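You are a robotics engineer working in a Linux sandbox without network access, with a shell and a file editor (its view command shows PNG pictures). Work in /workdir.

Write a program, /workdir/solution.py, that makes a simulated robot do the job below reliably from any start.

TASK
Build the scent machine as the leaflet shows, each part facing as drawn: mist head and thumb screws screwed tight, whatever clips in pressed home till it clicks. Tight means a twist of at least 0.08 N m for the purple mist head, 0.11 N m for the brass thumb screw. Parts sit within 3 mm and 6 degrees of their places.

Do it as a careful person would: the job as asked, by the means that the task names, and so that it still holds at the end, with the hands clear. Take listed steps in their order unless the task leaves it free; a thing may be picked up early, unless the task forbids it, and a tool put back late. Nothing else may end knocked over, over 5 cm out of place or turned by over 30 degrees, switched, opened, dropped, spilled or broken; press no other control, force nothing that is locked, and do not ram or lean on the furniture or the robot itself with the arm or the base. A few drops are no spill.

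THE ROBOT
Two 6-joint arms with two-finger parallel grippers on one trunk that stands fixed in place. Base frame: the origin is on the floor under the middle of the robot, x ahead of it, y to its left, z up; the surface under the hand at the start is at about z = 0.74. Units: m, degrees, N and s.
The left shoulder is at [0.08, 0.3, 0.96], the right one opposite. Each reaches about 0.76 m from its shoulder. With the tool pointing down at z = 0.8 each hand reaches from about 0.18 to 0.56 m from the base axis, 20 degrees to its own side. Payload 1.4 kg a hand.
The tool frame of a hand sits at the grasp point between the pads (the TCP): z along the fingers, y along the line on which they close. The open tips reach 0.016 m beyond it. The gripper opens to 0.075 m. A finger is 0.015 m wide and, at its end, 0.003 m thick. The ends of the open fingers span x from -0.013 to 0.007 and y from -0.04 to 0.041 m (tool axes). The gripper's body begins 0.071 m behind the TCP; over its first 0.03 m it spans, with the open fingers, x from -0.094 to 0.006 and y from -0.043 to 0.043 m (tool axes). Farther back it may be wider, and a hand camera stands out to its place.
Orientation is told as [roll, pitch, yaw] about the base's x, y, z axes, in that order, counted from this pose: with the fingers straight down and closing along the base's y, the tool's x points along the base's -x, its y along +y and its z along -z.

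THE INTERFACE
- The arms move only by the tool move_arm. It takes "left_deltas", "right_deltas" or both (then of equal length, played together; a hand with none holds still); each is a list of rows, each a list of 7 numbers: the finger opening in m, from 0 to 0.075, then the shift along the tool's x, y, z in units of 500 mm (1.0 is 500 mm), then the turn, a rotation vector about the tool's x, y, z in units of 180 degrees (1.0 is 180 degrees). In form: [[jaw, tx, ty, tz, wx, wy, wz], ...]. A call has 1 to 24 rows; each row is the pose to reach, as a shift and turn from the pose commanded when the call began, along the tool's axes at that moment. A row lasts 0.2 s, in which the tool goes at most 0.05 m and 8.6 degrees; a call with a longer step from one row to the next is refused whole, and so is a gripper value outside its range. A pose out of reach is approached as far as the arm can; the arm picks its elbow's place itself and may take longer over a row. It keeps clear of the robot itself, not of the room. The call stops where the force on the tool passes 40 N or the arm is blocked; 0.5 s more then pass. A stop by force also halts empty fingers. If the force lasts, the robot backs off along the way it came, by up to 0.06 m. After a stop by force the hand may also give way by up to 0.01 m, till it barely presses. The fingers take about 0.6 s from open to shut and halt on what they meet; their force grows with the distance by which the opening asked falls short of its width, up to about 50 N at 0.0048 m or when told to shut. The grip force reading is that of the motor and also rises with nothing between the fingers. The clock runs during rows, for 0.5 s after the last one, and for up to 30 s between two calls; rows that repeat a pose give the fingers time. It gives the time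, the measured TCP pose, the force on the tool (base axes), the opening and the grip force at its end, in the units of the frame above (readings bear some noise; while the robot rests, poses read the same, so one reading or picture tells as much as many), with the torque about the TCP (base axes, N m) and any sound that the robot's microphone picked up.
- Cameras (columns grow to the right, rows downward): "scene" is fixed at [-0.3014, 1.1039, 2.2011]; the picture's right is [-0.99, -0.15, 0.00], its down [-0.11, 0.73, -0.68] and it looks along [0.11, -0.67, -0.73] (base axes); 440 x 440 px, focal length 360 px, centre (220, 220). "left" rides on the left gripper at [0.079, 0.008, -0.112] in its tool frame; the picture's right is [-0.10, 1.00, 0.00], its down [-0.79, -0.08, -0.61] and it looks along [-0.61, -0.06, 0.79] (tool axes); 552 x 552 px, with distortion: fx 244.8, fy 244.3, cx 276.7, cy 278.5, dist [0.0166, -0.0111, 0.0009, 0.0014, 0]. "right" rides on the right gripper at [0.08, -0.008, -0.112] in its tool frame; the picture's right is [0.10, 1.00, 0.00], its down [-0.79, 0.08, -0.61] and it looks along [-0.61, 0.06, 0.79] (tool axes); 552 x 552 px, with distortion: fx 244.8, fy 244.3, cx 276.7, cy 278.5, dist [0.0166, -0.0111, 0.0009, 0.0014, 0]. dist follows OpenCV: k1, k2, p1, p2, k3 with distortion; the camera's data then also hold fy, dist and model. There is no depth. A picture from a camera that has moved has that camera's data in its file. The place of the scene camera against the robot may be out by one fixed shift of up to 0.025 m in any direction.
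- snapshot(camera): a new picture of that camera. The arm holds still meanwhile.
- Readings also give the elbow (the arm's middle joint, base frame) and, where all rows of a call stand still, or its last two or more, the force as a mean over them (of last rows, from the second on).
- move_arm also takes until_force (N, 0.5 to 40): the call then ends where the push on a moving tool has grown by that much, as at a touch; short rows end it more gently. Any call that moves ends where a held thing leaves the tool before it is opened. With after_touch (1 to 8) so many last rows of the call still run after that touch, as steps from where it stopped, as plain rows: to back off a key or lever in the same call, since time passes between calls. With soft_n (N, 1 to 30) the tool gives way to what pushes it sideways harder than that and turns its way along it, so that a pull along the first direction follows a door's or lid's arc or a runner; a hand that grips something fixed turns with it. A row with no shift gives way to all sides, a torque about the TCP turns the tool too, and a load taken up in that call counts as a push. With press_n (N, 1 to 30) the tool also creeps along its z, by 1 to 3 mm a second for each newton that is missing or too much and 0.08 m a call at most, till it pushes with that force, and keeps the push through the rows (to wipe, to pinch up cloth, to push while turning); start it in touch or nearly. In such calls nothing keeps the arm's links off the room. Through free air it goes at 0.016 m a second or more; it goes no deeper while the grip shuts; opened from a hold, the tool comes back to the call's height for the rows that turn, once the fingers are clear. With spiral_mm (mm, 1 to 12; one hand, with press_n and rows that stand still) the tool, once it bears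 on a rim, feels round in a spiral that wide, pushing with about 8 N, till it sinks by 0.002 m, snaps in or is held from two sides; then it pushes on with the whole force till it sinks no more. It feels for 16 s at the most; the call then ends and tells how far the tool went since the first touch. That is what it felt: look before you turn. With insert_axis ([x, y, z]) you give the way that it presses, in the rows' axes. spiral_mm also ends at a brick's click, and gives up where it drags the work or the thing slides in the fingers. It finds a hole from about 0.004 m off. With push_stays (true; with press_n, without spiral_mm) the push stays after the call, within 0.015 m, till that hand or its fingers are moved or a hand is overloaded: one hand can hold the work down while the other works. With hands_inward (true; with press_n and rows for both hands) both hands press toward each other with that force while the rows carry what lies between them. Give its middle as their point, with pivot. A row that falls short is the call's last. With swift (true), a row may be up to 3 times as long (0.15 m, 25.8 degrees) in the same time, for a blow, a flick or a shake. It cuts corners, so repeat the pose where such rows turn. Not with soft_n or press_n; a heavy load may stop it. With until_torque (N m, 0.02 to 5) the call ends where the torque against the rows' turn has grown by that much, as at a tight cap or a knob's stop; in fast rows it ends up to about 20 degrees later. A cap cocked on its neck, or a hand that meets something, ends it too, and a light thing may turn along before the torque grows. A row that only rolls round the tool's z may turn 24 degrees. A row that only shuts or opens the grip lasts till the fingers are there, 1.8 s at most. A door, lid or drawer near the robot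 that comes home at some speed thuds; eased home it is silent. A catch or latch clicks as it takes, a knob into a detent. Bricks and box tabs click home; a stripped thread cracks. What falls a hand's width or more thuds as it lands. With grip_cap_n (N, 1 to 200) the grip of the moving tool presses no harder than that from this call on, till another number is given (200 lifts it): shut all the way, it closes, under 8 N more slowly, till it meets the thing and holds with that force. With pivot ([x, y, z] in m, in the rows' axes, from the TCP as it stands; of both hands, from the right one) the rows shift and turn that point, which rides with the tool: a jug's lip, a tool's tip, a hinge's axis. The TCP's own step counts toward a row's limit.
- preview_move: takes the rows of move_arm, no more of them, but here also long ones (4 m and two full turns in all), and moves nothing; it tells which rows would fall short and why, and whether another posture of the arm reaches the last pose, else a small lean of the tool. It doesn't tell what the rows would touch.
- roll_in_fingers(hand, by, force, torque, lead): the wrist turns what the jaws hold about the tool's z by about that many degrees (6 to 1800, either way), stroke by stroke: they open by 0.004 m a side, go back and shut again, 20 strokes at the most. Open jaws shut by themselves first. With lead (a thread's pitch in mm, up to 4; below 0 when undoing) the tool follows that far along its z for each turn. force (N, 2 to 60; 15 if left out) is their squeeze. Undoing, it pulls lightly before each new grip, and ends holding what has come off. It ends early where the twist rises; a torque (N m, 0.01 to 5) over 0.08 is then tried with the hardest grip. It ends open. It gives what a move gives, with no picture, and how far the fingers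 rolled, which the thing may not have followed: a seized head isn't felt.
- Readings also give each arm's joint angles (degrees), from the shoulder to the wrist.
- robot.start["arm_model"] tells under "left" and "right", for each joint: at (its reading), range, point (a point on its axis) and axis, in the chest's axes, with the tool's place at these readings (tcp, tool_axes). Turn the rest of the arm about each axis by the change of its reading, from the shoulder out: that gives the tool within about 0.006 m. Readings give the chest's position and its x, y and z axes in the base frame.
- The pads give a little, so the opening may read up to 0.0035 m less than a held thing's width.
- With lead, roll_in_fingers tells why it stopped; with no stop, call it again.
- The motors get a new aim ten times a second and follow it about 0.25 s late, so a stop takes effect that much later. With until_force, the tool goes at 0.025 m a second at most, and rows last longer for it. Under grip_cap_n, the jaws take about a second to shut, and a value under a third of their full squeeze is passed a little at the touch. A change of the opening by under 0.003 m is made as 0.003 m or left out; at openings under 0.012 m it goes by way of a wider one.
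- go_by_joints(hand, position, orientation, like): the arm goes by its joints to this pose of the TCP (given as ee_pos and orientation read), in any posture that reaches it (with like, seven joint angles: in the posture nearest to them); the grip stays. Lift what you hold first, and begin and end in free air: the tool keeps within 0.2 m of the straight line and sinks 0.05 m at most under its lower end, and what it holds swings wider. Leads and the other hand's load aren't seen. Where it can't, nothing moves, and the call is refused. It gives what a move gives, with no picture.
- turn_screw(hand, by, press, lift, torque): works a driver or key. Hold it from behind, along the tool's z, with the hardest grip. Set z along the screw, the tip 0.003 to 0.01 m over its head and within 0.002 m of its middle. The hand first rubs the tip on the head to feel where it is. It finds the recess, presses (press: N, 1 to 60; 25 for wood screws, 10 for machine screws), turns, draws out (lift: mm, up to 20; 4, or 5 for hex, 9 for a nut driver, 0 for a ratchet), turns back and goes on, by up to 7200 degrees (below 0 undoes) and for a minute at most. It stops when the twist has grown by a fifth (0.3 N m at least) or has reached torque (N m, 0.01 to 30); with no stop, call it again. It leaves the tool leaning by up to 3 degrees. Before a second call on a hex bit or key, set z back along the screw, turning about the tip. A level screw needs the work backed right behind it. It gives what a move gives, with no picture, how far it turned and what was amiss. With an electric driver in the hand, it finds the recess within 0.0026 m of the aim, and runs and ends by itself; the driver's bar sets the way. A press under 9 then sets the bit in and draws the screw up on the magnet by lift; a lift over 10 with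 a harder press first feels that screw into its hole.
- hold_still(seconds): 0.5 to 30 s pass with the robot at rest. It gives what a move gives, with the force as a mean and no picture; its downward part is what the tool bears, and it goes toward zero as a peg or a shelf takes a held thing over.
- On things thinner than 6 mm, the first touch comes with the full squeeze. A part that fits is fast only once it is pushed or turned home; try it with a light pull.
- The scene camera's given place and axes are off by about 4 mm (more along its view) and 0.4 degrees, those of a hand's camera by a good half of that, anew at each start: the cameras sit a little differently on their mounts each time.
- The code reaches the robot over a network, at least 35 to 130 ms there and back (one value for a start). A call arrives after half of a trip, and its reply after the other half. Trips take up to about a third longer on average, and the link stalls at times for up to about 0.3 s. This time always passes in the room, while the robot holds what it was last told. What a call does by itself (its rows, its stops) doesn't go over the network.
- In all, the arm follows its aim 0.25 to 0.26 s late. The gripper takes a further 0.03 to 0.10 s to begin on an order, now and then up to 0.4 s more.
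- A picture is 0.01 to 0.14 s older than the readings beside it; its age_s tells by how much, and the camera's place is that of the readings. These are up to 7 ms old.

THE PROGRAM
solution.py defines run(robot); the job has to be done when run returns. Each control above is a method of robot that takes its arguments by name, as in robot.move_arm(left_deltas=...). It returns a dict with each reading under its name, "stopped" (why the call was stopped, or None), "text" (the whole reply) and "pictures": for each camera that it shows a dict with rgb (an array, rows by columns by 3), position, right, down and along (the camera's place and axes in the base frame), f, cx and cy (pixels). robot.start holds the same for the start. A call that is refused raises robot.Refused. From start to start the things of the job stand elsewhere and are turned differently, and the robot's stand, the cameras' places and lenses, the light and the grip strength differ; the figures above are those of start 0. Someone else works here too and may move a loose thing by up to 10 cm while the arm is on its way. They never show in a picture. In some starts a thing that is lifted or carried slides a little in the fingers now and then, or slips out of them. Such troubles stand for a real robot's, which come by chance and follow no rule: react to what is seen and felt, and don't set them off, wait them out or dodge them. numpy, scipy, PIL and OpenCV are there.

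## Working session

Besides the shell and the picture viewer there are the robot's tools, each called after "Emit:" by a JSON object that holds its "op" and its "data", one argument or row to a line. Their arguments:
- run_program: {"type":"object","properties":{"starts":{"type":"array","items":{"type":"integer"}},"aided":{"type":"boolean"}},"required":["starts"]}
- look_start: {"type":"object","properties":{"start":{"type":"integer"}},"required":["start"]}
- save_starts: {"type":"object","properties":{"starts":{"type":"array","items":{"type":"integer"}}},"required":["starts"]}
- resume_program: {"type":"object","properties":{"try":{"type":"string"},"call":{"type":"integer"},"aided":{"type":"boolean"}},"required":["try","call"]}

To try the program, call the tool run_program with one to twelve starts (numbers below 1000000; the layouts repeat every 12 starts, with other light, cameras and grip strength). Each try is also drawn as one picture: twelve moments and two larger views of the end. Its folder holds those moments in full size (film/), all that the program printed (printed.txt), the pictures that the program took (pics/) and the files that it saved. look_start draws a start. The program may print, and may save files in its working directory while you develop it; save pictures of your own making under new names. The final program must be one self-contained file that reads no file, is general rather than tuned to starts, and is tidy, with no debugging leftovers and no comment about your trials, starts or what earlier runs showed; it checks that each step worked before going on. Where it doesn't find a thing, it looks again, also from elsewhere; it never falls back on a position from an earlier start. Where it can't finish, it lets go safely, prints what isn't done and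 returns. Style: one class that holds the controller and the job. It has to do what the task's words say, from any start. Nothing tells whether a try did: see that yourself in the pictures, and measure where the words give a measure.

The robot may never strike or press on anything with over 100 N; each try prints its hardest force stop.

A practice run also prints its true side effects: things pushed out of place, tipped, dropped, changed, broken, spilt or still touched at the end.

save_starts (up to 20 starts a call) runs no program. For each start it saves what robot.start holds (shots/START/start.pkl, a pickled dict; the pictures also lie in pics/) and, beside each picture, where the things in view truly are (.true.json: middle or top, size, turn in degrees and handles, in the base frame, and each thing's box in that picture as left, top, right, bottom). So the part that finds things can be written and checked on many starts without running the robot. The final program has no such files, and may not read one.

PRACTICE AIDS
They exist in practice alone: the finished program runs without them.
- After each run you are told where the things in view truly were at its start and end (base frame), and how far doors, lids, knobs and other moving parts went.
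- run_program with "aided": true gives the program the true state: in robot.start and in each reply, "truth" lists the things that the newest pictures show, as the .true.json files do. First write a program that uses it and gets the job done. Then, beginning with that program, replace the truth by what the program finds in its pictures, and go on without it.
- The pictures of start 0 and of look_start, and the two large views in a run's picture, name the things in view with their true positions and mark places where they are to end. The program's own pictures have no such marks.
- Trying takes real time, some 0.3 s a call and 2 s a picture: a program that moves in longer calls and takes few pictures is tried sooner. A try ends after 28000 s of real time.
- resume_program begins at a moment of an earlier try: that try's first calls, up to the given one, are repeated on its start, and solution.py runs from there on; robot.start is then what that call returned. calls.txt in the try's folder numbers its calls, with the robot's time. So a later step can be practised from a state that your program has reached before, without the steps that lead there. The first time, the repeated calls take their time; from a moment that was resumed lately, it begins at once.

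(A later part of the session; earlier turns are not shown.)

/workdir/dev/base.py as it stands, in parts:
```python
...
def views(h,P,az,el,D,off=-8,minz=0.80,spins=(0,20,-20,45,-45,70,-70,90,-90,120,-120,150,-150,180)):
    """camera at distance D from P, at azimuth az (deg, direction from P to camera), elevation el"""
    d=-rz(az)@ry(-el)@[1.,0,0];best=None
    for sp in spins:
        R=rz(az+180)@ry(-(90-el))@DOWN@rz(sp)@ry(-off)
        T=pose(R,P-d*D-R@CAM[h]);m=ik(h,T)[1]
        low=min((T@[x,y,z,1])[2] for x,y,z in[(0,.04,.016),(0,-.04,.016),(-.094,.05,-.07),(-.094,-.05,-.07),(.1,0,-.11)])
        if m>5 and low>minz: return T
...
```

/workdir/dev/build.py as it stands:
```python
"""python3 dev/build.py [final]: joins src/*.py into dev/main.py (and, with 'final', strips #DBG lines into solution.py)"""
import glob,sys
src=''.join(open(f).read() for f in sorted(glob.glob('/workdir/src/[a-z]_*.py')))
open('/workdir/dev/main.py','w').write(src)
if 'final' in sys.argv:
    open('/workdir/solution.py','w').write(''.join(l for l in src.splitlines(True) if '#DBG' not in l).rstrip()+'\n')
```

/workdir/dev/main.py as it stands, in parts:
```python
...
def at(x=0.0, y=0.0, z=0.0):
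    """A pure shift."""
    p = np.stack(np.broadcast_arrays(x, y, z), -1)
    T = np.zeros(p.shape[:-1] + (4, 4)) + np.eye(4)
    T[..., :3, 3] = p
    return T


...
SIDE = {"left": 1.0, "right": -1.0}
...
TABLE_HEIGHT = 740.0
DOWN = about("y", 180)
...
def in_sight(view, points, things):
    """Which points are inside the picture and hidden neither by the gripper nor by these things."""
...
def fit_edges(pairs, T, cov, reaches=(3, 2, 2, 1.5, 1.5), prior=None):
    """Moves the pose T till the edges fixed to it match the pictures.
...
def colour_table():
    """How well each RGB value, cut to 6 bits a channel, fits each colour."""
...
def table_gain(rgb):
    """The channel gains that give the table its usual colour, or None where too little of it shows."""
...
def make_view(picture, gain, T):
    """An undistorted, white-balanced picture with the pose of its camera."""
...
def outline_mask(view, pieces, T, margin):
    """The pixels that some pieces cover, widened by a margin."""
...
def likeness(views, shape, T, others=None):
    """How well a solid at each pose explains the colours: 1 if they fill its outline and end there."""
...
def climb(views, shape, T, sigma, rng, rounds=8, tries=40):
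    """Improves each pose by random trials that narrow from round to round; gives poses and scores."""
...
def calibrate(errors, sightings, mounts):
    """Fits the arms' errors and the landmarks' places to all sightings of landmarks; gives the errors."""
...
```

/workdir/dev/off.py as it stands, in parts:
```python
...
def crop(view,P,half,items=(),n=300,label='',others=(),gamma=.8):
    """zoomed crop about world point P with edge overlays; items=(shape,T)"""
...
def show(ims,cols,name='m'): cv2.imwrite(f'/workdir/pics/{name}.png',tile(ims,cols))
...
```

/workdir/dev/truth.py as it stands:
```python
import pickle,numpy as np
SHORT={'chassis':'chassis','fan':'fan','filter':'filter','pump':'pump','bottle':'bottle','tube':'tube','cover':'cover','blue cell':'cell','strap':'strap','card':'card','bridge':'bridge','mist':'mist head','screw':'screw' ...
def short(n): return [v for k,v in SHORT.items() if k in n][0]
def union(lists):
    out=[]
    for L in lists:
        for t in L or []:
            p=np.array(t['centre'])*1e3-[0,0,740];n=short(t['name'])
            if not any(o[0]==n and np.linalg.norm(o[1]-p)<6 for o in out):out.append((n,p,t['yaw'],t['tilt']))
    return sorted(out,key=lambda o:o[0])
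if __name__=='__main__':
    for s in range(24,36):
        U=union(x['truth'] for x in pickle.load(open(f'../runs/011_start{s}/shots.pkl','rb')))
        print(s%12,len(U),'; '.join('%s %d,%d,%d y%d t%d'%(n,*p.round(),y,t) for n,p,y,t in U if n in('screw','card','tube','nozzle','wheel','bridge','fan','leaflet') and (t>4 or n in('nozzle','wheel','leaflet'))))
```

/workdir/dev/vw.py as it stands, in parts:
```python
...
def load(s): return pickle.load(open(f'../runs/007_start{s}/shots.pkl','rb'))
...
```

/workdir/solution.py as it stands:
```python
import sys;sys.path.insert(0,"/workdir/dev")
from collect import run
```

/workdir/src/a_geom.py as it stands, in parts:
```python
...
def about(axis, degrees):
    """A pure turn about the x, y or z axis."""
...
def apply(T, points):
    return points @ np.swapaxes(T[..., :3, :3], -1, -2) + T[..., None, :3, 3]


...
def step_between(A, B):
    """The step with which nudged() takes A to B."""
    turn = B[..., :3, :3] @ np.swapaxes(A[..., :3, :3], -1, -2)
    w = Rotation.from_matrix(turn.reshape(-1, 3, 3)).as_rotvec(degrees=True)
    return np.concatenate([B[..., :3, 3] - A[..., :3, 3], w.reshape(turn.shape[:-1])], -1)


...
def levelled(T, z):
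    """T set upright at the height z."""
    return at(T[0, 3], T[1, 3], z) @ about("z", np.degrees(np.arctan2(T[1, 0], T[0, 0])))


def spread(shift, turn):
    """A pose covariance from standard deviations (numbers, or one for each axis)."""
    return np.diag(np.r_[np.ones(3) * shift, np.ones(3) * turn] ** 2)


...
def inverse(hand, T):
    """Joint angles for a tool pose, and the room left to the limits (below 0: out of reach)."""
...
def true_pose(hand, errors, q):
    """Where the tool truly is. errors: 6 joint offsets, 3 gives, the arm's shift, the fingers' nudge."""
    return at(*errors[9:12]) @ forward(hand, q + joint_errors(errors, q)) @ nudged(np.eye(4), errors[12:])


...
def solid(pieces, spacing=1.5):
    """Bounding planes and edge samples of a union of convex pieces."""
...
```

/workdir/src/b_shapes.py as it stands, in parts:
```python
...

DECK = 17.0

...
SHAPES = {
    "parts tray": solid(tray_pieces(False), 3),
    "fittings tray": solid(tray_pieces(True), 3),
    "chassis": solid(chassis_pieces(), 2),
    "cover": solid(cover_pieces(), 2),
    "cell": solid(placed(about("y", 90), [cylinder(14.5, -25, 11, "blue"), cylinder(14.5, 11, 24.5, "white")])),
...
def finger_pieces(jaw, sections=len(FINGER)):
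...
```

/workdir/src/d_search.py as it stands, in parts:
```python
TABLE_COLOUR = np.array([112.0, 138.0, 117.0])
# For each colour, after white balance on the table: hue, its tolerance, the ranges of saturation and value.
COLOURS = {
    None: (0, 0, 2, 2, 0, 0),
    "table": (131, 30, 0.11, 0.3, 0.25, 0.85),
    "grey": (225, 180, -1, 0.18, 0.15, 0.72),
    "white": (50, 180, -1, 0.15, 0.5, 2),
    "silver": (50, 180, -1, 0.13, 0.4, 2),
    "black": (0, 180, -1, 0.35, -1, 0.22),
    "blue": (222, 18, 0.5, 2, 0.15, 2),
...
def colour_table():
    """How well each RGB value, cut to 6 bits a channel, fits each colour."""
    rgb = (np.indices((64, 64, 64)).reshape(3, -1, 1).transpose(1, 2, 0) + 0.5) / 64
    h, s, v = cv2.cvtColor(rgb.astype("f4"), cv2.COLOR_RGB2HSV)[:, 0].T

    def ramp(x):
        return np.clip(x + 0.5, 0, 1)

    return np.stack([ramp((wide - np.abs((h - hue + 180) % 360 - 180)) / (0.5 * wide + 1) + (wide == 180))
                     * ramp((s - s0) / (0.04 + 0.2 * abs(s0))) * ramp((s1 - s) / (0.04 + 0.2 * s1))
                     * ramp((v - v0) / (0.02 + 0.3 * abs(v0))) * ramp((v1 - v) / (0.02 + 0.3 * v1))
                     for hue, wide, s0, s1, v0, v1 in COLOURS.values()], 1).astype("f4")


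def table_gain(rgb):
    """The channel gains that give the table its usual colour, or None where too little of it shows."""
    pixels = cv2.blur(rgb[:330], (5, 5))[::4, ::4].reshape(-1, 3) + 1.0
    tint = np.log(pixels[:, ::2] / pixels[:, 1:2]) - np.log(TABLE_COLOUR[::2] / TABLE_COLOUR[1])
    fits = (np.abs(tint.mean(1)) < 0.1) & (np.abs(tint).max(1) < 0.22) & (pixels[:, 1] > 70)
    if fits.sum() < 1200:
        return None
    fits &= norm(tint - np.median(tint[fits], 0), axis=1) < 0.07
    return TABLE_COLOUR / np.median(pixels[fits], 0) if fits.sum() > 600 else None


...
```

View /workdir/pics/m.png

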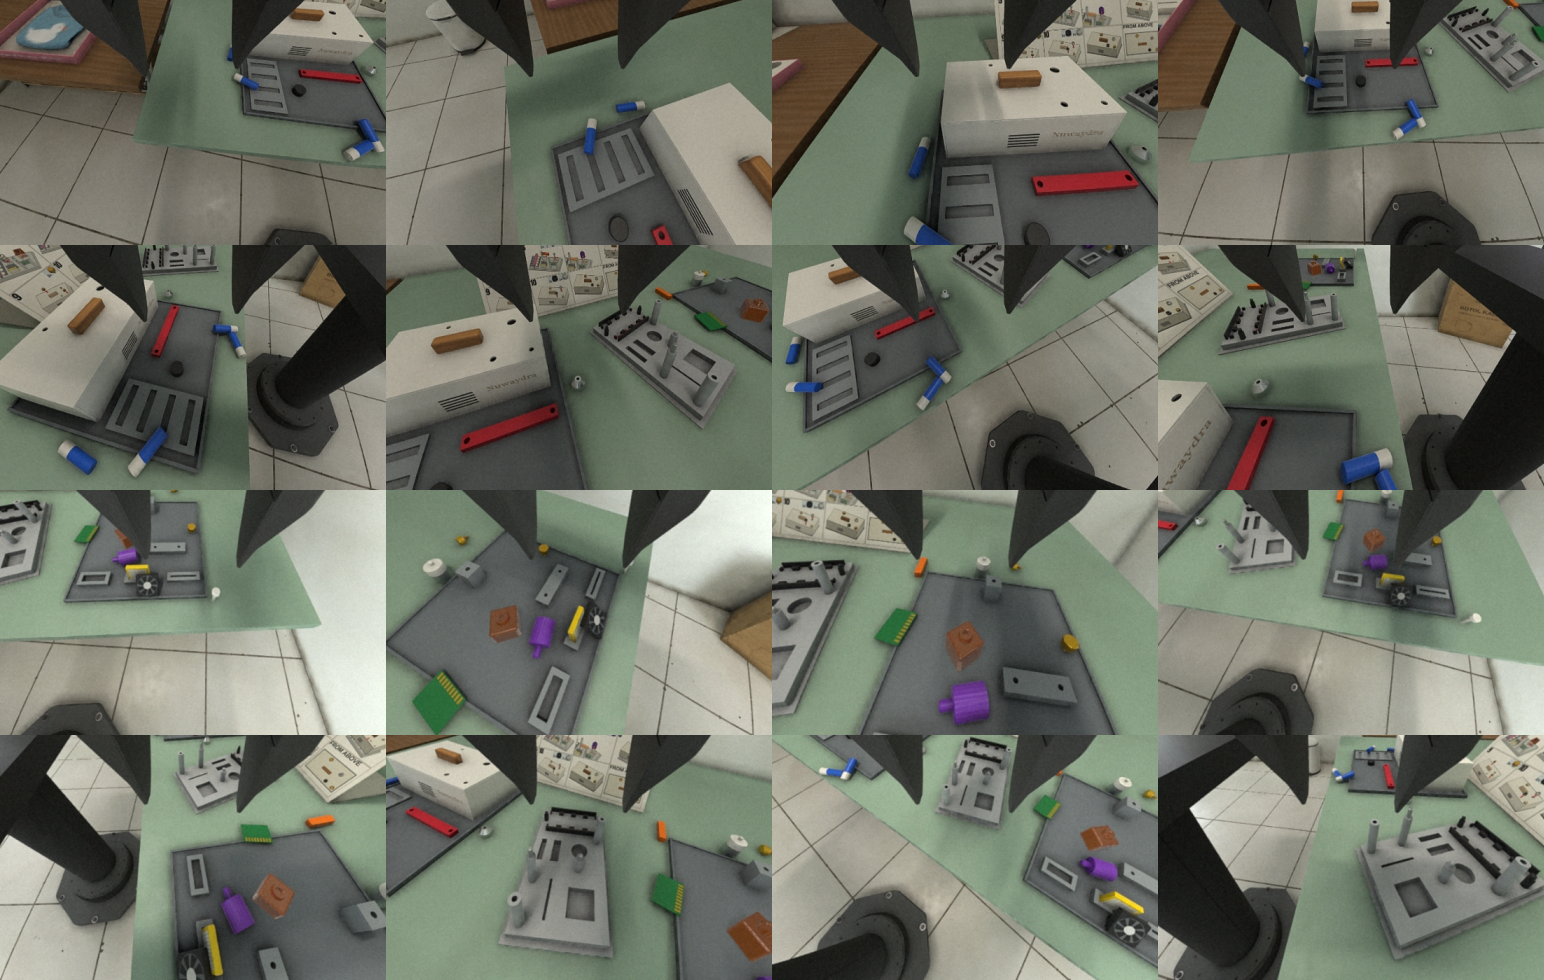

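```bash
cd /workdir/src && cat > m_class.py <<'EOF'
# ---------------------------------------------------------------- the controller and the job


class Trouble(Exception):
    """A step did not work out."""


class ScentMachineBuilder:
    """Finds the parts with the hand cameras and puts the machine together."""

    def __init__(self, robot):
        self.robot, self.reading = robot, robot.start
        self.rng = np.random.default_rng(0)
        self.errors = {hand: np.zeros(18) for hand in SIDE}
        self.drift = {hand: np.eye(4) for hand in SIDE}  # what the last picture showed beyond the errors
        self.gain = {hand: np.ones(3) for hand in SIDE}
        self.aim = {hand: self.read_pose(hand) for hand in SIDE}  # the pose last commanded
        self.jaw = {hand: JAW_OPEN for hand in SIDE}
        self.mount = {}
        for hand in SIDE:
            picture = robot.start["pictures"][hand]
            camera = at(*(1000 * np.array(picture["position"]) - [0, 0, TABLE_HEIGHT]))
            axes = np.array([picture["right"], picture["down"], picture["along"]])
            camera[:3, :3] = Rotation.from_matrix(axes.T).as_matrix()
            self.mount[hand] = inv(self.aim[hand]) @ camera
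        self.things, self.views, self.table = {}, [], None

    # ------------------------------------------------------------ readings

    def read_pose(self, hand):
        T = at(*(1000 * np.array(self.reading[hand + "_ee_pos"]) - [0, 0, TABLE_HEIGHT]))
        T[:3, :3] = Rotation.from_euler("xyz", self.reading[hand + "_orientation"], degrees=True).as_matrix()
        return T @ DOWN

    def joints(self, hand):
        return inverse(hand, self.read_pose(hand))[0]

    def tool(self, hand):
        return self.drift[hand] @ true_pose(hand, self.errors[hand], self.joints(hand))

    def opening(self, hand):
        return 1000 * self.reading[hand + "_gripper_width"]

EOF
cat > n_see.py <<'EOF'
    # ------------------------------------------------------------ looking

    def others(self, *left_out):
        """All things whose place is known, but for these."""
        return [t for t in self.things.values() if t.T is not None and not any(t is u for u in left_out)]

    def snap(self, hand):
        picture = self.robot.snapshot(camera=hand)["pictures"][hand]
        gain = table_gain(picture["rgb"])
        if gain is not None:
            self.gain[hand] = gain
        view = make_view(picture, self.gain[hand], self.tool(hand) @ self.mount[hand])
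        view.hand, view.q, view.jaw = hand, self.joints(hand), self.opening(hand)
        return view

    def mask_fingers(self, view):
        view.free &= 1 - outline_mask(view, finger_pieces(view.jaw), view.T @ inv(self.mount[view.hand]), 2)

    def fit_mount(self, hand, views):
        """Finds how the camera truly sits on the hand, from the outline of the open fingers."""
        for view in views:
            view.T = self.mount[hand]
        pairs = [(view, solid(finger_pieces(view.jaw, 4)), np.eye(4), []) for view in views]
        for _, shape, _, _ in pairs:
            shape.sharp[:] = False
        fits = [fit_edges(pairs, at(*start), spread(2, 0.25), (6, 4, 3, 2, 1.5, 1.5), np.eye(4))
                for start in ((0, 0, 0), (2, 2, 0), (2, -2, 0), (-2, 2, 0), (-2, -2, 0))]
        best = max(fits, key=lambda fit: fit.support)
        self.mount[hand] = inv(best.T) @ self.mount[hand]
        self.note("mount", hand, best.support, step_between(np.eye(4), best.T))  #DBG

    def place_cameras(self, views):
        for view in views:
            view.T = true_pose(view.hand, self.errors[view.hand], view.q) @ self.mount[view.hand]

    def sight(self, thing, view, T, doubt):
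        """Fits a large thing, believed within about doubt mm of T, in a single view."""
        starts, reaches = [T], (3, 2, 2, 1.5)
        if doubt > 3:
            sigma = np.r_[doubt, doubt, doubt / 2, doubt / 8, doubt / 8, doubt / 4] / 2
            starts = [T, *climb([view], thing.shape, np.array([T, T]), sigma, self.rng, 5)[0]]
            reaches = (9, 7, 5, 4, 3, 2, 1.5)
        pairs = [(view, thing.shape, np.eye(4), self.others(thing))]
        fit = max((fit_edges(pairs, start, spread(doubt, doubt / 5), reaches, T) for start in starts),
                  key=lambda f: f.support)
        lever = np.eye(6)
        lever[:3, 3:] = np.radians(np.cross(T[:3, 3] - view.T[:3, 3], np.eye(3)))
        cov = 2 * inv(fit.information + 1e-4 * np.eye(6)) + lever @ spread(0.7, 0.12) @ lever.T
        return SimpleNamespace(thing=thing, hand=view.hand, q=view.q, T=fit.T, seen=inv(view.T) @ fit.T, cov=cov,
                               support=fit.support, count=fit.count)

    def showing(self, thing, T, views):
        """The views that show much of a thing at T, the best first."""
        points = apply(T, thing.shape.points[::7])
        share = [in_sight(v, points, self.others(thing)).mean() for v in views]
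        merit = [s / norm(v.T[:3, 3] - T[:3, 3]) for s, v in zip(share, views)]
        return [views[k] for k in np.argsort(merit)[::-1] if share[k] > 0.3]

    def find_large(self, thing, views, doubt):
        """Searches the table for the chassis, the cover or a tray; tells whether it was found."""
        x, y, yaw = (a.ravel() for a in np.mgrid[320:760:25, -540:541:25, 0:180:15])
        T = at(x, y, 6.0 * (thing.name == "cover")) @ about("z", yaw)
        scores, starts = likeness(views, thing.shape, T), []
        for _ in range(3):
            starts.append(T[scores.argmax()])
            scores[np.hypot(x - starts[-1][0, 3], y - starts[-1][1, 3]) < 90] = -1
        best, thing.T = 0.4, None
        for T in climb(views, thing.shape, np.array(starts), np.r_[10, 10, 0, 0, 0, 6], self.rng, 5)[0]:
            for turned in T @ about("z", np.arange(0, 360, 90 if "tray" in thing.name else 180)):
                fits = [self.sight(thing, view, turned, doubt) for view in self.showing(thing, turned, views)[:2]]
                support = sum(fit.support for fit in fits) / 2
                self.note("large", thing.name, turned[:2, 3], support)  #DBG
                if support > best:
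                    best, thing.T = support, levelled(fits[0].T, T[2, 3])
        return thing.T is not None

    def calibrate_arms(self, views):
        """Finds the large things, and from them how far the arms' readings are off."""
        sightings = []
        for name, doubt in (("chassis", 20), ("cover", 10), ("fittings tray", 8), ("parts tray", 8), (None, 2), (None, 2)):
            if name is None:
                marks, sightings = [t for t in self.others() if t.name != "cover"], []
            else:
                marks = [self.things[name]] if self.find_large(self.things[name], views, doubt) else []
            if name != "cover":
                found = [self.sight(t, view, t.T, doubt) for t in marks for view in self.showing(t, t.T, views)]
                self.note("sight", name, np.array([s.support for s in found]))  #DBG
                sightings += [s for s in found if s.support > max(0.4, 0.7 * max(s.support for s in found))]
            if sightings:
                self.errors = calibrate(self.errors, sightings, self.mount)
                self.place_cameras(views)
        self.sightings = sightings  #DBG

    def anchor(self, view, marks):
        """Corrects a view's pose by things that stand still; gives the correction."""
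        tool = view.T @ inv(self.mount[view.hand])
        pairs = [(view, t.shape, inv(tool) @ t.T, self.others(t)) for t in marks]
        fit = fit_edges(pairs, tool, spread(1.5, 0.3), (4, 3, 2, 1.5))
        correction = tool @ inv(fit.T) if fit.support > 0.4 and fit.count > 60 else np.eye(4)
        view.T = correction @ view.T
        self.note("anchor", view.hand, fit.support, fit.count, step_between(tool, correction @ tool))  #DBG
        return correction

    def note(self, *words):  #DBG
        pass  #DBG

EOF
cat >> b_shapes.py <<'EOF'
JAW_OPEN = 75.0


EOF
cd ../dev; python3 build.py; cat > t_cal.py <<'EOF'
from off import *
from truth import union
def fmt(w): return ' '.join('%.2f'%x if isinstance(x,float) else str(x) for x in w)
class Fake:
    def __init__(s,n):
        s.shots=pickle.load(open(f'/workdir/runs/011_start{n}/shots.pkl','rb'));s.start=dict(s.shots[0]['reading'],pictures={})
        for x in s.shots[::8]:
            h=x['hand'];s.start['pictures'][h]=x['picture'];s.start.update({k:v for k,v in x['reading'].items() if k.startswith(h)})
    def snapshot(s,camera): return {'pictures':{camera:s.cur['picture']}}
def calibrated(n,verbose=False):
    r=Fake(n);b=ScentMachineBuilder(r)
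    if verbose:b.note=lambda *w:print(fmt(w))
    for k in("chassis","cover","fittings tray","parts tray"):b.things[k]=SimpleNamespace(name=k,shape=SHAPES[k],T=None)
    V=[]
    for x in r.shots:b.reading=x['reading'];r.cur=x;V.append(b.snap(x['hand']))
    for h in SIDE:b.fit_mount(h,[v for v in V if v.hand==h][::2])
    b.place_cameras(V)
    for v in V:b.mask_fingers(v)
    b.calibrate_arms(V);b.views=V;b.truth=union(x['truth'] for x in r.shots)
    return b
if __name__=='__main__':
  for n in sys.argv[1:]:
    t=time.time();b=calibrated(n,len(sys.argv)==2);print('start',n,'time %.1f'%(time.time()-t),len(b.sightings))
    for h in SIDE:print(' ',b.errors[h].round(1))
    print(' ',[(k,t.T is not None and (t.T[:3,3].round().tolist(),round(np.degrees(np.arctan2(t.T[1,0],t.T[0,0])),1))) for k,t in b.things.items()],[(p,y) for n,p,y,_ in b.truth if n=='chassis'])
    E=[]
    for v in b.views:T=v.T@inv(b.mount[v.hand]);E.append(step_between(T,b.anchor(v,[t for t in b.others() if t.name!='cover'])@T))
    print('  anchor rms',np.sqrt(np.mean(np.square(E),0)))
    if len(sys.argv)==2:show([crop(v,t.T[:3,3],170,[(t.shape,t.T)],380,others=b.others()) for t in b.others() for v in b.showing(t,t.T,b.views)[:2]],4)
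EOF
python3 t_cal.py 28
```

```text
mount left 0.97 [ 0.99  0.67 -1.51 -0.04 -0.13 -0.01]
mount right 0.97 [ 1.6   0.01 -2.06  0.05 -0.09  0.24]
large chassis [ 660.55 -339.08] 0.14
large chassis [ 660.55 -339.08] 0.15
large chassis [565.35 -64.14] 0.19
large chassis [565.35 -64.14] 0.16
large chassis [ 669.97 -427.34] 0.13
large chassis [ 669.97 -427.34] 0.11
sight chassis []
large cover [636.3  254.29] 0.57
large cover [636.3  254.29] 0.80
large cover [305.86 495.66] 0.23
large cover [305.86 495.66] 0.31
large cover [ 330.23 -423.2 ] 0.13
large cover [ 330.23 -423.2 ] 0.13
large fittings tray [543.23 236.75] 0.50
large fittings tray [543.23 236.75] 0.47
large fittings tray [543.23 236.75] 0.46
large fittings tray [543.23 236.75] 0.49
large fittings tray [ 604.28 -364.42] 0.34
large fittings tray [ 604.28 -364.42] 0.31
large fittings tray [ 604.28 -364.42] 0.34
large fittings tray [ 604.28 -364.42] 0.35
large fittings tray [553.92 -62.56] 0.14
large fittings tray [553.92 -62.56] 0.18
large fittings tray [553.92 -62.56] 0.15
large fittings tray [553.92 -62.56] 0.16
sight fittings tray [0.43 0.55 0.6  0.27 0.62 0.51 0.22 0.44 0.17]
large parts tray [512.19 219.35] 0.22
large parts tray [512.19 219.35] 0.28
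large parts tray [512.19 219.35] 0.25
large parts tray [512.19 219.35] 0.26
large parts tray [ 557.15 -364.3 ] 0.20
large parts tray [ 557.15 -364.3 ] 0.21
large parts tray [ 557.15 -364.3 ] 0.21
large parts tray [ 557.15 -364.3 ] 0.22
large parts tray [536.72 -86.99] 0.16
large parts tray [536.72 -86.99] 0.13
large parts tray [536.72 -86.99] 0.16
large parts tray [536.72 -86.99] 0.13
sight parts tray []
sight None [0.36 0.43 0.21 0.24 0.57 0.37 0.17 0.24 0.13 0.06]
sight None [0.29 0.43 0.16 0.59 0.23 0.22 0.19 0.12 0.13 0.16 0.12]
start 28 time 18.1 2
  [-0.3 -0.8  0.2  3.7 -1.8 -0.7 -0.2  0.   0.   0.   0.   7.7 -0.1  0.  -0.1  0.   0.   0. ]
  [ 0.  0.  0. -0. -0.  0. -0.  0.  0.  0. -0. -0.  0.  0.  0.  0.  0. -0.]
  [('chassis', False), ('cover', ([631.0, 236.0, 6.0], np.float64(-93.4))), ('fittings tray', ([519.0, 228.0, 0.0], np.float64(-2.7))), ('parts tray', False)] [(array([559., -75.,  44.]), -162.0)]
anchor left 0.20 1113.02 [0. 0. 0. 0. 0. 0.]
anchor left 0.40 432.88 [-1.87 -0.39  0.24 -0.07  0.36  0.39]
anchor left 0.32 572.25 [0. 0. 0. 0. 0. 0.]
anchor left 0.58 999.56 [ 0.17  0.28 -1.08  0.1   0.01 -0.06]
anchor left 0.33 1223.73 [0. 0. 0. 0. 0. 0.]
anchor left 0.18 556.98 [0. 0. 0. 0. 0. 0.]
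anchor left 0.43 1210.53 [-0.39 -0.6   5.03 -0.12  0.25  0.19]
anchor left 0.19 580.91 [0. 0. 0. 0. 0. 0.]
anchor right 0.00 0.00 [0. 0. 0. 0. 0. 0.]
anchor right 0.00 0.00 [0. 0. 0. 0. 0. 0.]
anchor right 0.00 0.00 [0. 0. 0. 0. 0. 0.]
anchor right 0.11 563.80 [0. 0. 0. 0. 0. 0.]
anchor right 0.15 500.72 [0. 0. 0. 0. 0. 0.]
anchor right 0.14 859.01 [0. 0. 0. 0. 0. 0.]
anchor right 0.15 657.87 [0. 0. 0. 0. 0. 0.]
anchor right 0.17 863.86 [0. 0. 0. 0. 0. 0.]
  anchor rms [0.48 0.19 1.29 0.04 0.11 0.11]
```

```bash
cd /workdir/dev; cat > t1.py <<'EOF'
from t_cal import *
r=Fake(28);b=ScentMachineBuilder(r);V=[]
for x in r.shots:b.reading=x['reading'];r.cur=x;V.append(b.snap(x['hand']))
T=at(559,-75,0)@about('z',-162);ims=[];ms=[]
for k in(5,7,11,13,14,15):
    v=V[k];ims.append(crop(v,T[:3,3],200,[(SHAPES['chassis'],T)],260))
    P=colour_table()[v.codes][...,[COLOUR_INDEX[c] for c in('grey','table','white')]]*255;w=SimpleNamespace(**vars(v));w.image=P.astype('f4');ms.append(crop(w,T[:3,3],200,[],260))
    print(likeness([v],SHAPES['chassis'],T[None]))
show(ims+ms,6)
EOF
python3 t1.py
```

```text
[0.3]
[0.18]
[0.18]
[0.12]
[0.14]
[0.17]
```

View /workdir/pics/m.png

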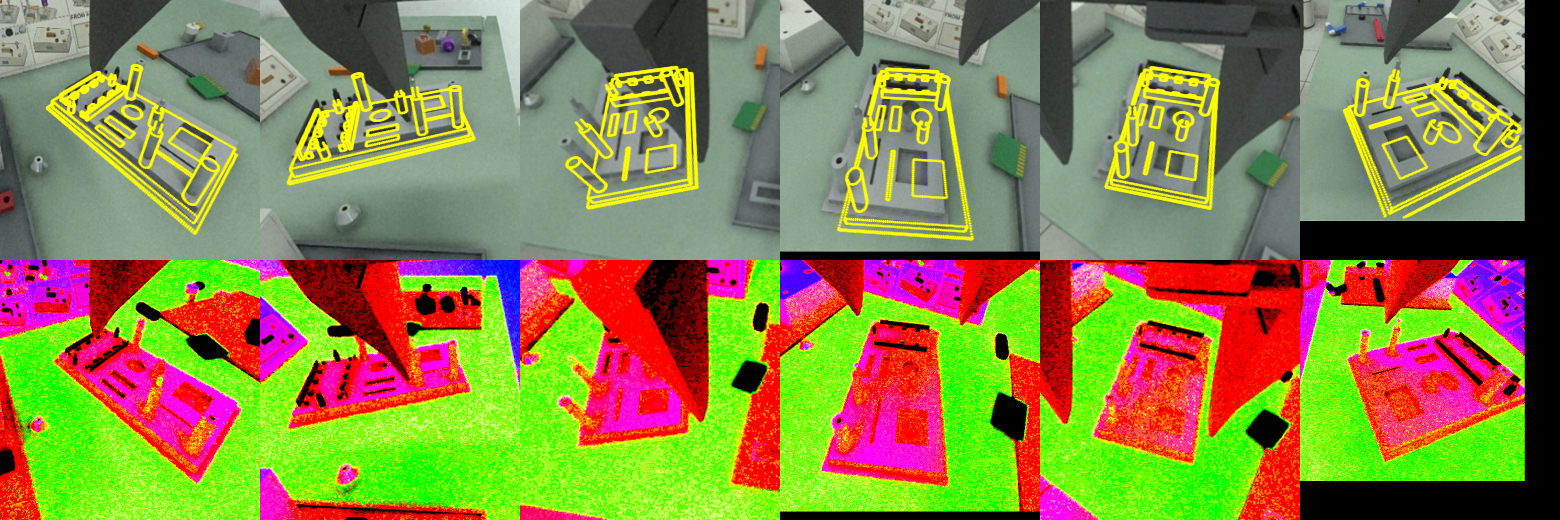

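```bash
cd /workdir/src; python3 - <<'EOF'
s=open('d_search.py').read()
s=s.replace('''    "table": (131, 30, 0.11, 0.3, 0.25, 0.85),
    "grey": (225, 180, -1, 0.18, 0.15, 0.72),
    "white": (50, 180, -1, 0.15, 0.5, 2),
    "silver": (50, 180, -1, 0.13, 0.4, 2),
    "black": (0, 180, -1, 0.35, -1, 0.22),''','''    "table": (131, 40, 0.11, 0.34, 0.2, 0.9),
    "grey": (None, 0, -1, 0.27, 0.15, 0.8),
    "white": (None, 0, -1, 0.18, 0.5, 2),
    "silver": (None, 0, -1, 0.16, 0.4, 2),
    "black": (None, 0, -1, 0.4, -1, 0.22),''')
a=s.index('    return np.stack([ramp((wide');b=s.index('def table_gain')
s=s[:a]+'''    red, green, blue = rgb[:, 0].T
    neutral = ramp((0.1 - (green - (red + blue) / 2) / np.maximum(v, 0.3)) / 0.06)
    return np.stack([(neutral if hue is None else ramp((wide - np.abs((h - hue + 180) % 360 - 180)) / (wide / 2 + 1)))
                     * ramp((s - s0) / (0.04 + 0.2 * abs(s0))) * ramp((s1 - s) / (0.04 + 0.2 * s1))
                     * ramp((v - v0) / (0.02 + 0.3 * abs(v0))) * ramp((v1 - v) / (0.02 + 0.3 * v1))
                     for hue, wide, s0, s1, v0, v1 in COLOURS.values()], 1).astype("f4")


'''+s[b:]
s=s.replace("# For each colour, after white balance on the table: hue, its tolerance, the ranges of saturation and value.","# Each colour after white balance on the table: hue (None: neutral), its tolerance, ranges of saturation and value.")
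open('d_search.py','w').write(s)
EOF
cd ../dev; python3 build.py; python3 t1.py; python3 t_cal.py 28 | grep -v anchor
```

```text
[0.4]
[0.27]
[0.24]
[0.19]
[0.16]
[0.27]
mount left 0.97 [ 0.99  0.67 -1.51 -0.04 -0.13 -0.01]
mount right 0.97 [ 1.6   0.01 -2.06  0.05 -0.09  0.24]
large chassis [569.96 -74.45] 0.41
large chassis [569.96 -74.45] 0.20
large chassis [ 657.45 -338.86] 0.14
large chassis [ 657.45 -338.86] 0.16
large chassis [ 665.39 -426.19] 0.13
large chassis [ 665.39 -426.19] 0.13
sight chassis [0.77 0.68 0.88 0.71 0.88 0.88 0.95 0.82 0.82 0.83 0.44 0.48]
large cover [618.73 229.89] 0.75
large cover [618.73 229.89] 0.89
large cover [627.14 315.35] 0.25
large cover [627.14 315.35] 0.29
large cover [ 309.8 -442.2] 0.14
large cover [ 309.8 -442.2] 0.14
large fittings tray [ 542.   -381.79] 0.45
large fittings tray [ 542.   -381.79] 0.33
large fittings tray [ 542.   -381.79] 0.71
large fittings tray [ 542.   -381.79] 0.35
large fittings tray [547.43 234.53] 0.75
large fittings tray [547.43 234.53] 0.51
large fittings tray [547.43 234.53] 0.60
large fittings tray [547.43 234.53] 0.57
large fittings tray [555.53 -87.9 ] 0.13
large fittings tray [555.53 -87.9 ] 0.12
large fittings tray [555.53 -87.9 ] 0.13
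large fittings tray [555.53 -87.9 ] 0.13
sight fittings tray [0.77 0.72 0.69 0.59 0.67]
large parts tray [ 544.36 -379.17] 0.52
large parts tray [ 544.36 -379.17] 0.42
large parts tray [ 544.36 -379.17] 0.56
large parts tray [ 544.36 -379.17] 0.46
large parts tray [541.   237.82] 0.78
large parts tray [541.   237.82] 0.36
large parts tray [541.   237.82] 0.83
large parts tray [541.   237.82] 0.59
large parts tray [548.65 -83.94] 0.12
large parts tray [548.65 -83.94] 0.13
large parts tray [548.65 -83.94] 0.11
large parts tray [548.65 -83.94] 0.13
sight parts tray [0.89 0.76 0.85 0.81 0.64 0.88]
sight None [0.76 0.64 0.88 0.71 0.88 0.73 0.82 0.73 0.95 0.82 0.36 0.85 0.77 0.73 0.73 0.57 0.89 0.8  0.79 0.6  0.89]
sight None [0.77 0.63 0.88 0.71 0.88 0.89 0.82 0.73 0.95 0.82 0.8  0.86 0.77 0.74 0.75 0.89 0.82 0.83 0.73 0.68]
start 28 time 20.0 19
  [ 0.5 -1.4 -0.1  1.9  0.7  1.1  0.5  0.3  1.1 -0.  -1.7 -2.9 -0.  -0.2 -0.1 -0.  -0.1 -0. ]
  [ 0.8 -0.1  0.9  1.7  3.8 -1.   0.   0.3  0.7  0.   1.7  5.1 -0.2  0.  -0.2 -0.2  0.  -0. ]
  [('chassis', ([550.0, -80.0, 0.0], np.float64(-162.5))), ('cover', ([616.0, 230.0, 6.0], np.float64(-92.9))), ('fittings tray', ([544.0, 235.0, 0.0], np.float64(87.6))), ('parts tray', ([545.0, 235.0, 0.0], np.float64(-92.5)))] [(array([559., -75.,  44.]), -162.0)]
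```

```bash
cd /workdir/src; python3 - <<'EOF'
s=open('n_see.py').read()
a=s.index('    def find_large');b=s.index('    def anchor')
s=s[:a]+'''    def find_large(self, thing, views, doubt):
        """Searches the table for the chassis, the cover or a tray; tells whether it was found."""
        x, y, yaw = (a.ravel() for a in np.mgrid[320:760:25, -540:541:25, 0:180:15])
        T = at(x, y, TRAY_FLOOR * (thing.name == "cover")) @ about("z", yaw)
        scores, starts = likeness(views[::2], thing.shape, T), []
        for _ in range(3):
            for known in starts + [t.T for t in self.others(thing) if thing.name != "cover" != t.name]:
                scores[np.hypot(x - known[0, 3], y - known[1, 3]) < 120] = -1
            starts.append(T[scores.argmax()])
        starts, scores = climb(views, thing.shape, np.array(starts), np.r_[10, 10, 0, 0, 0, 6], self.rng, 5)
        best, found = 0.0, None
        for T in starts[scores > 0.6 * scores.max()]:
            shown = self.showing(thing, T, views)[:4 if doubt > 10 else 3]
            for turned in T @ about("z", np.arange(0, 360, 90 if "tray" in thing.name else 180)):
                fits = [self.sight(thing, view, turned, doubt) for view in shown]
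                merits = [fit.count * max(fit.support - 0.45, 0) for fit in fits]
                self.note("large", thing.name, turned[:2, 3], np.array([f.support for f in fits]), sum(merits))  #DBG
                if sum(merits) > best:
                    best, found = sum(merits), levelled(fits[np.argmax(merits)].T, T[2, 3])
        thing.T = found
        return found is not None

    def calibrate_arms(self, views):
        """Finds the large things, and from them how far the arms' readings are off."""
        def take(marks, doubt):
            found = [self.sight(t, view, t.T, doubt) for t in marks for view in self.showing(t, t.T, views)]
            self.note("sight", np.array([s.support for s in found]))  #DBG
            return [s for s in found if s.support > max(0.5, 0.72 * max(s.support for s in found))]

        sightings = []
        for name, doubt in (("chassis", 20), ("cover", 8), ("parts tray", 6), ("fittings tray", 6)):
            if self.find_large(self.things[name], views, doubt if sightings else 20) and name != "cover":
                sightings += take([self.things[name]], doubt)
                self.errors = calibrate(self.errors, sightings, self.mount)
                self.place_cameras(views)
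        self.sightings = take([t for t in self.others() if t.name != "cover"], 2)
        self.errors = calibrate(self.errors, self.sightings, self.mount)
        self.place_cameras(views)

'''+s[b:]
s=s.replace('''            starts = [T, *climb([view], thing.shape, np.array([T, T]), sigma, self.rng, 5)[0]]
''','''            tried, scores = climb([view], thing.shape, np.array([T] * 4), sigma, self.rng, 6)
            starts = tried[np.argsort(-scores)[:2]] if doubt > 10 else [T, tried[scores.argmax()]]
''').replace("doubt / 8, doubt / 8, doubt / 4] / 2","doubt / 12, doubt / 12, doubt / 5] * 0.7")
open('n_see.py','w').write(s)
s=open('b_shapes.py').read()
s=s.replace("DECK = 17.0","DECK, TRAY_FLOOR = 17.0, 6.0")
open('b_shapes.py','w').write(s)
EOF
cd ../dev; python3 build.py; export OMP_NUM_THREADS=1; python3 -m cProfile -s tottime t_cal.py 28 | grep -v anchor | head -50
```

```text
mount left 0.97 [ 0.99  0.67 -1.51 -0.04 -0.13 -0.01]
mount right 0.97 [ 1.6   0.01 -2.06  0.05 -0.09  0.24]
large chassis [569.96 -74.45] [0.5  0.31 0.61 0.62] 432.26
large chassis [569.96 -74.45] [0.22 0.19 0.32 0.56] 101.53
large chassis [ 657.45 -338.86] [0.13 0.13 0.13 0.28] 0.00
large chassis [ 657.45 -338.86] [0.16 0.16 0.16 0.27] 0.00
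large chassis [297.38 418.68] [0.22 0.26 0.2  0.27] 0.00
large chassis [297.38 418.68] [0.27 0.17 0.31 0.27] 0.00
sight [0.67 0.77 0.88 0.88 0.71 0.88 0.5  0.55 0.95 0.83 0.48 0.81]
large cover [618.09 228.58] [0.78 0.72 0.74] 480.24
large cover [618.09 228.58] [0.9  0.88 0.9 ] 710.62
large cover [630.08 331.12] [0.2  0.25 0.28] 0.00
large cover [630.08 331.12] [0.19 0.32 0.2 ] 0.00
large parts tray [ 540.39 -383.81] [0.49 0.54 0.58] 297.67
large parts tray [ 540.39 -383.81] [0.5  0.34 0.6 ] 207.27
large parts tray [ 540.39 -383.81] [0.59 0.53 0.55] 338.21
large parts tray [ 540.39 -383.81] [0.48 0.39 0.54] 140.14
large parts tray [546.57 233.55] [0.86 0.76 0.73] 832.12
large parts tray [546.57 233.55] [0.44 0.65 0.72] 381.84
large parts tray [546.57 233.55] [0.89 0.82 0.77] 1302.61
large parts tray [546.57 233.55] [0.42 0.57 0.5 ] 197.51
sight [0.89 0.82 0.77 0.64 0.87 0.77 0.84]
large fittings tray [ 542.38 -384.02] [0.47 0.43 0.49] 78.68
large fittings tray [ 542.38 -384.02] [0.3  0.37 0.41] 0.00
large fittings tray [ 542.38 -384.02] [0.74 0.69 0.67] 900.10
large fittings tray [ 542.38 -384.02] [0.3  0.43 0.52] 93.95
sight [0.74 0.67 0.73 0.69 0.73 0.74 0.75 0.71]
sight [0.77 0.64 0.88 0.71 0.88 0.88 0.82 0.73 0.95 0.82 0.8  0.85 0.74 0.67 0.73 0.69 0.69 0.77 0.73 0.65 0.89 0.81 0.83 0.68 0.87 0.77 0.83]
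start 28 time 16.7 24
  [ 0.7 -0.6 -0.2  1.6  0.7  1.1  0.4  0.3  1.  -0.3 -1.6  0.1  0.2  0.3 -0.3 -0.  -0.  -0. ]
  [ 0.5 -0.6  0.9  1.5  3.6 -1.   0.3  0.5  0.6  0.3  1.6  4.3  0.1  0.3 -0.1 -0.1  0.1 -0. ]
  [('chassis', ([550.0, -81.0, 0.0], np.float64(-162.7))), ('cover', ([615.0, 228.0, 6.0], np.float64(-93.2))), ('fittings tray', ([541.0, -382.0, 0.0], np.float64(-90.3))), ('parts tray', ([546.0, 233.0, 0.0], np.float64(-92.7)))] [(array([559., -75.,  44.]), -162.0)]
         3837085 function calls (3819847 primitive calls) in 18.089 seconds

   Ordered by: internal time

   ncalls  tottime  percall  cumtime  percall filename:lineno(function)
     5674    2.850    0.001    2.850    0.001 {remap}
    68971    2.342    0.000    2.342    0.000 {method 'reduce' of 'numpy.ufunc' objects}
     8907    1.922    0.000    1.922    0.000 {built-in method numpy._core._multiarray_umath.c_einsum}
     2003    1.447    0.001    4.707    0.002 main.py:247(cast)
     4355    1.393    0.000    1.393    0.000 main.py:368(project)
     1886    0.949    0.001    5.494    0.003 main.py:408(match_edges)
     7544    0.744    0.000    3.591    0.000 main.py:413(<genexpr>)
     5448    0.682    0.000    0.694    0.000 main.py:37(apply)
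      721    0.315    0.000    5.710    0.008 main.py:578(likeness)
     1886    0.313    0.000    6.748    0.004 main.py:423(edge_terms)
      251    0.244    0.001   10.014    0.040 main.py:438(fit_edges)
     4612    0.206    0.000    0.545    0.000 main.py:50(step_between)
     3359    0.179    0.000    0.179    0.000 {method 'take' of 'numpy.ndarray' objects}
```

```bash
cd /workdir/dev; export OMP_NUM_THREADS=1; sed -i "s/round(np.degrees(np.arctan2(t.T\[1,0\],t.T\[0,0\])),1)/round(float(np.degrees(np.arctan2(t.T[1,0],t.T[0,0]))),1)/; s/\[(k,t.T is not None/[(k[:3],t.T is not None/" t_cal.py; (python3 t_cal.py 24 25 26 27 28 29 > /tmp/a.txt & python3 t_cal.py 30 31 32 33 34 35 > /tmp/b.txt; wait); cat /tmp/a.txt /tmp/b.txt | sed 's/  */ /g'
```

```text
start 24 time 16.0 22
 [-0.6 -0.6 0.2 0.4 2.5 -0.2 -0.1 0.3 0.4 0.6 -1.5 -0.3 0.4 -0. -0.2 -0.1 -0. 0. ]
 [ 1.6 -1.1 -0.5 -1.6 1.4 1.4 0.6 0.2 0.4 -0.6 1.5 -0.5 -0.6 -0.4 0.3 -0. 0.1 0. ]
 [('cha', ([514.0, -113.0, 0.0], 97.9)), ('cov', ([573.0, 196.0, 6.0], -89.1)), ('fit', ([524.0, -439.0, 0.0], -89.1)), ('par', ([501.0, 194.0, 0.0], 90.9))] [(array([ 510., -123., 44.]), 97.0)]
 anchor rms [1.02 1.18 1.32 0.32 0.16 0.43]
start 25 time 13.0 18
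 [ 0.6 0.2 -0.7 -1. 1.1 0.5 0. 0.1 0.9 -0.7 -0.4 2.6 -0.5 -0.1 -0.2 0. 0. 0. ]
 [-0.7 -0.6 0.4 -0.1 0.6 2.5 0.2 0.2 0. 0.7 0.4 2. 0.9 -0.1 -0.4 0. -0. 0. ]
 [('cha', ([576.0, -83.0, 0.0], 42.7)), ('cov', ([626.0, 230.0, 6.0], -90.9)), ('fit', ([552.0, -380.0, 0.0], -90.6)), ('par', ([559.0, 231.0, 0.0], -90.7))] [(array([575., -77., 44.]), 43.0)]
 anchor rms [0.54 0.97 0.68 0.25 0.24 0.13]
start 26 time 13.8 22
 [-0.5 0.6 -0.6 -2.3 -1.8 -5.3 -0.1 0. 0.5 0.1 -3.5 3.5 0. 0. -0.4 0.1 0.1 0. ]
 [-0.3 -0.6 0.2 -2.8 1.6 -2.3 0.2 0.2 0.5 -0.1 3.5 2.2 0.4 0.2 -0.9 0.1 0. -0. ]
 [('cha', ([599.0, 11.0, 0.0], -174.4)), ('cov', ([637.0, 328.0, 6.0], -90.9)), ('fit', ([564.0, -279.0, 0.0], -90.2)), ('par', ([564.0, 331.0, 0.0], -90.7))] [(array([586., 16., 44.]), -174.0)]
 anchor rms [1.1 1.4 1.41 0.37 0.2 0.22]
start 27 time 12.6 21
 [-2.5 -0.6 -0.4 2.3 -0.4 -0.7 1. 0.5 0.5 1.8 -0.7 5.4 0.5 0.2 -0.4 0.1 -0.1 -0. ]
 [ 2.3 -1.3 0.1 -4. 0.8 -2.3 0.4 0.2 0.6 -1.8 0.7 0.3 0.2 -0.2 -0.2 -0. 0. -0. ]
 [('cha', ([545.0, -89.0, 0.0], 162.7)), ('cov', ([569.0, 202.0, 6.0], -88.0)), ('fit', ([515.0, -396.0, 0.0], -86.9)), ('par', ([490.0, 192.0, 0.0], -178.3))] [(array([ 537., -105., 44.]), 160.0)]
 anchor rms [0.66 0.87 2.23 0.26 0.15 0.13]
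start 28 time 14.3 24
 [ 0.7 -0.6 -0.2 1.6 0.7 1.1 0.4 0.3 1. -0.3 -1.6 0.1 0.2 0.3 -0.3 -0. -0. -0. ]
 [ 0.5 -0.6 0.9 1.5 3.6 -1. 0.3 0.5 0.6 0.3 1.6 4.3 0.1 0.3 -0.1 -0.1 0.1 -0. ]
 [('cha', ([550.0, -81.0, 0.0], -162.7)), ('cov', ([615.0, 228.0, 6.0], -93.2)), ('fit', ([541.0, -382.0, 0.0], -90.3)), ('par', ([546.0, 233.0, 0.0], -92.7))] [(array([559., -75., 44.]), -162.0)]
 anchor rms [0.63 0.97 1.08 0.33 0.24 0.16]
start 29 time 12.0 22
 [-0.8 -0.1 0.4 2.3 0.8 0.5 0. 0.3 1.5 0.4 -0.1 1.8 0.1 -0.3 -0.3 -0. 0. 0. ]
 [ 0.7 -1.1 0.7 -0.3 -0.4 -0.4 0.3 0.3 0.8 -0.4 0.1 1.1 -0. -0.2 -0.1 -0.1 0.1 0. ]
 [('cha', ([599.0, -102.0, 0.0], -118.1)), ('cov', ([612.0, 192.0, 6.0], -89.4)), ('fit', ([539.0, -420.0, 0.0], -89.4)), ('par', ([542.0, 191.0, 0.0], -89.2))] [(array([ 604., -113., 44.]), -119.0)]
 anchor rms [0.58 0.88 0.66 0.25 0.18 0.18]
start 30 time 17.0 17
 [ 1.7 -0.5 -0.6 -2. 0.7 -3.4 0. 0.2 0.8 -1.1 -0.5 -0.8 -0.3 -0.1 -0.1 0.2 0.1 0. ]
 [-1.4 -0.3 1.2 0.8 1.1 4.2 0.3 0.2 0.7 1.1 0.5 7.6 0.7 -0.2 -0.5 -0. -0.1 0. ]
 [('cha', ([525.0, 64.0, 0.0], 173.1)), ('cov', ([634.0, 373.0, 6.0], -91.7)), ('fit', ([565.0, 369.0, 0.0], 88.4)), ('par', ([546.0, -236.0, 0.0], -91.3))] [(array([520., 75., 44.]), 175.0)]
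 anchor rms [0.8 1.1 2.37 0.33 0.29 0.23]
start 31 time 13.1 15
 [-1. -1.9 0.5 -0.5 -1.2 -3. 0.7 0.4 0.7 0.7 0.2 0.1 0.3 -0.5 -0.2 0. 0.1 0. ]
 [ 0.4 -0.5 0.4 -1.1 0.6 2.2 0.3 0.2 0.7 -0.7 -0.2 4.6 -0.6 0.2 -0. -0.1 0.1 0. ]
 [('cha', ([535.0, 1.0, 0.0], -29.9)), ('cov', ([626.0, 287.0, 6.0], -90.7)), ('fit', ([549.0, 289.0, 0.0], 90.3)), ('par', ([585.0, -334.0, 0.0], -87.3))] [(array([536., -5., 44.]), -30.0)]
 anchor rms [1.29 1.46 1.38 0.39 0.32 0.24]
start 32 time 11.9 21
 [-0.2 0.6 -1. 1.9 2.3 -0. 0.3 0.2 0.5 0.2 -0.9 5.1 -0.2 0.1 -0.1 0.1 0. -0. ]
 [ 0.7 -0.9 0.3 -1.1 0.5 -0.7 0.2 0.2 0.7 -0.2 0.9 -0.1 0.1 0.3 -0.1 0.1 -0.1 -0. ]
 [('cha', ([504.0, 57.0, 0.0], -92.1)), ('cov', ([614.0, 359.0, 6.0], -88.3)), ('fit', ([575.0, -290.0, 0.0], -89.6)), ('par', ([536.0, 349.0, 0.0], -178.7))] [(array([506., 51., 44.]), -93.0)]
 anchor rms [1.14 2.05 1.59 0.44 0.25 0.22]
start 33 time 13.4 23
 [ 0.2 -1.3 0.5 1.4 0.8 4.1 0.6 0.3 0.5 -0.3 1. 1. 0. 0.7 0.1 0.1 0. -0. ]
 [ 0.1 -0.8 0.3 1.6 0.4 0.4 0.6 0.3 0.5 0.3 -1. 2.1 -0.2 0.5 -0.1 -0. 0.1 -0. ]
 [('cha', ([524.0, -71.0, 0.0], 109.2)), ('cov', ([616.0, 237.0, 6.0], -90.1)), ('fit', ([545.0, -374.0, 0.0], -89.8)), ('par', ([542.0, 234.0, 0.0], -90.3))] [(array([532., -69., 44.]), 109.0)]
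 anchor rms [0.97 1.01 1.03 0.37 0.21 0.18]
start 34 time 14.3 20
 [ 0.6 -1.4 0.1 -2.2 0.6 -5.1 0.5 0.1 0.5 -0.5 -1. -0.4 0.2 0.4 0.1 0. -0. 0. ]
 [-0.2 -1. 0.5 -2.3 0.1 1.1 -0. 0.2 0.7 0.5 1. -0.5 0.2 0. -0.3 -0. 0.1 0. ]
 [('cha', ([572.0, -55.0, 0.0], -6.6)), ('cov', ([586.0, 235.0, 6.0], -90.6)), ('fit', ([510.0, -375.0, 0.0], -90.2)), ('par', ([511.0, 236.0, 0.0], -90.4))] [(array([566., -55., 44.]), -6.0)]
 anchor rms [0.77 0.9 1.08 0.31 0.26 0.16]
start 35 time 13.2 19
 [ 0.7 -0.1 -0.8 0.9 2. -1.2 0.6 0.2 0.3 -0.4 -2.1 5. 0.2 0.2 -0.4 0.1 -0.1 0. ]
 [-0.5 -0.6 0.9 0.3 -0.3 -3.4 0.2 0.2 0.5 0.4 2.1 2.9 0.4 -0.3 -0.4 0. -0. -0. ]
 [('cha', ([585.0, 72.0, 0.0], -116.9)), ('cov', ([622.0, 382.0, 6.0], -90.7)), ('fit', ([548.0, -227.0, 0.0], -90.4)), ('par', ([551.0, 395.0, 0.0], 179.3))] [(array([587., 73., 44.]), -116.0)]
 anchor rms [2.17 0.82 1.61 0.23 0.22 0.25]
```

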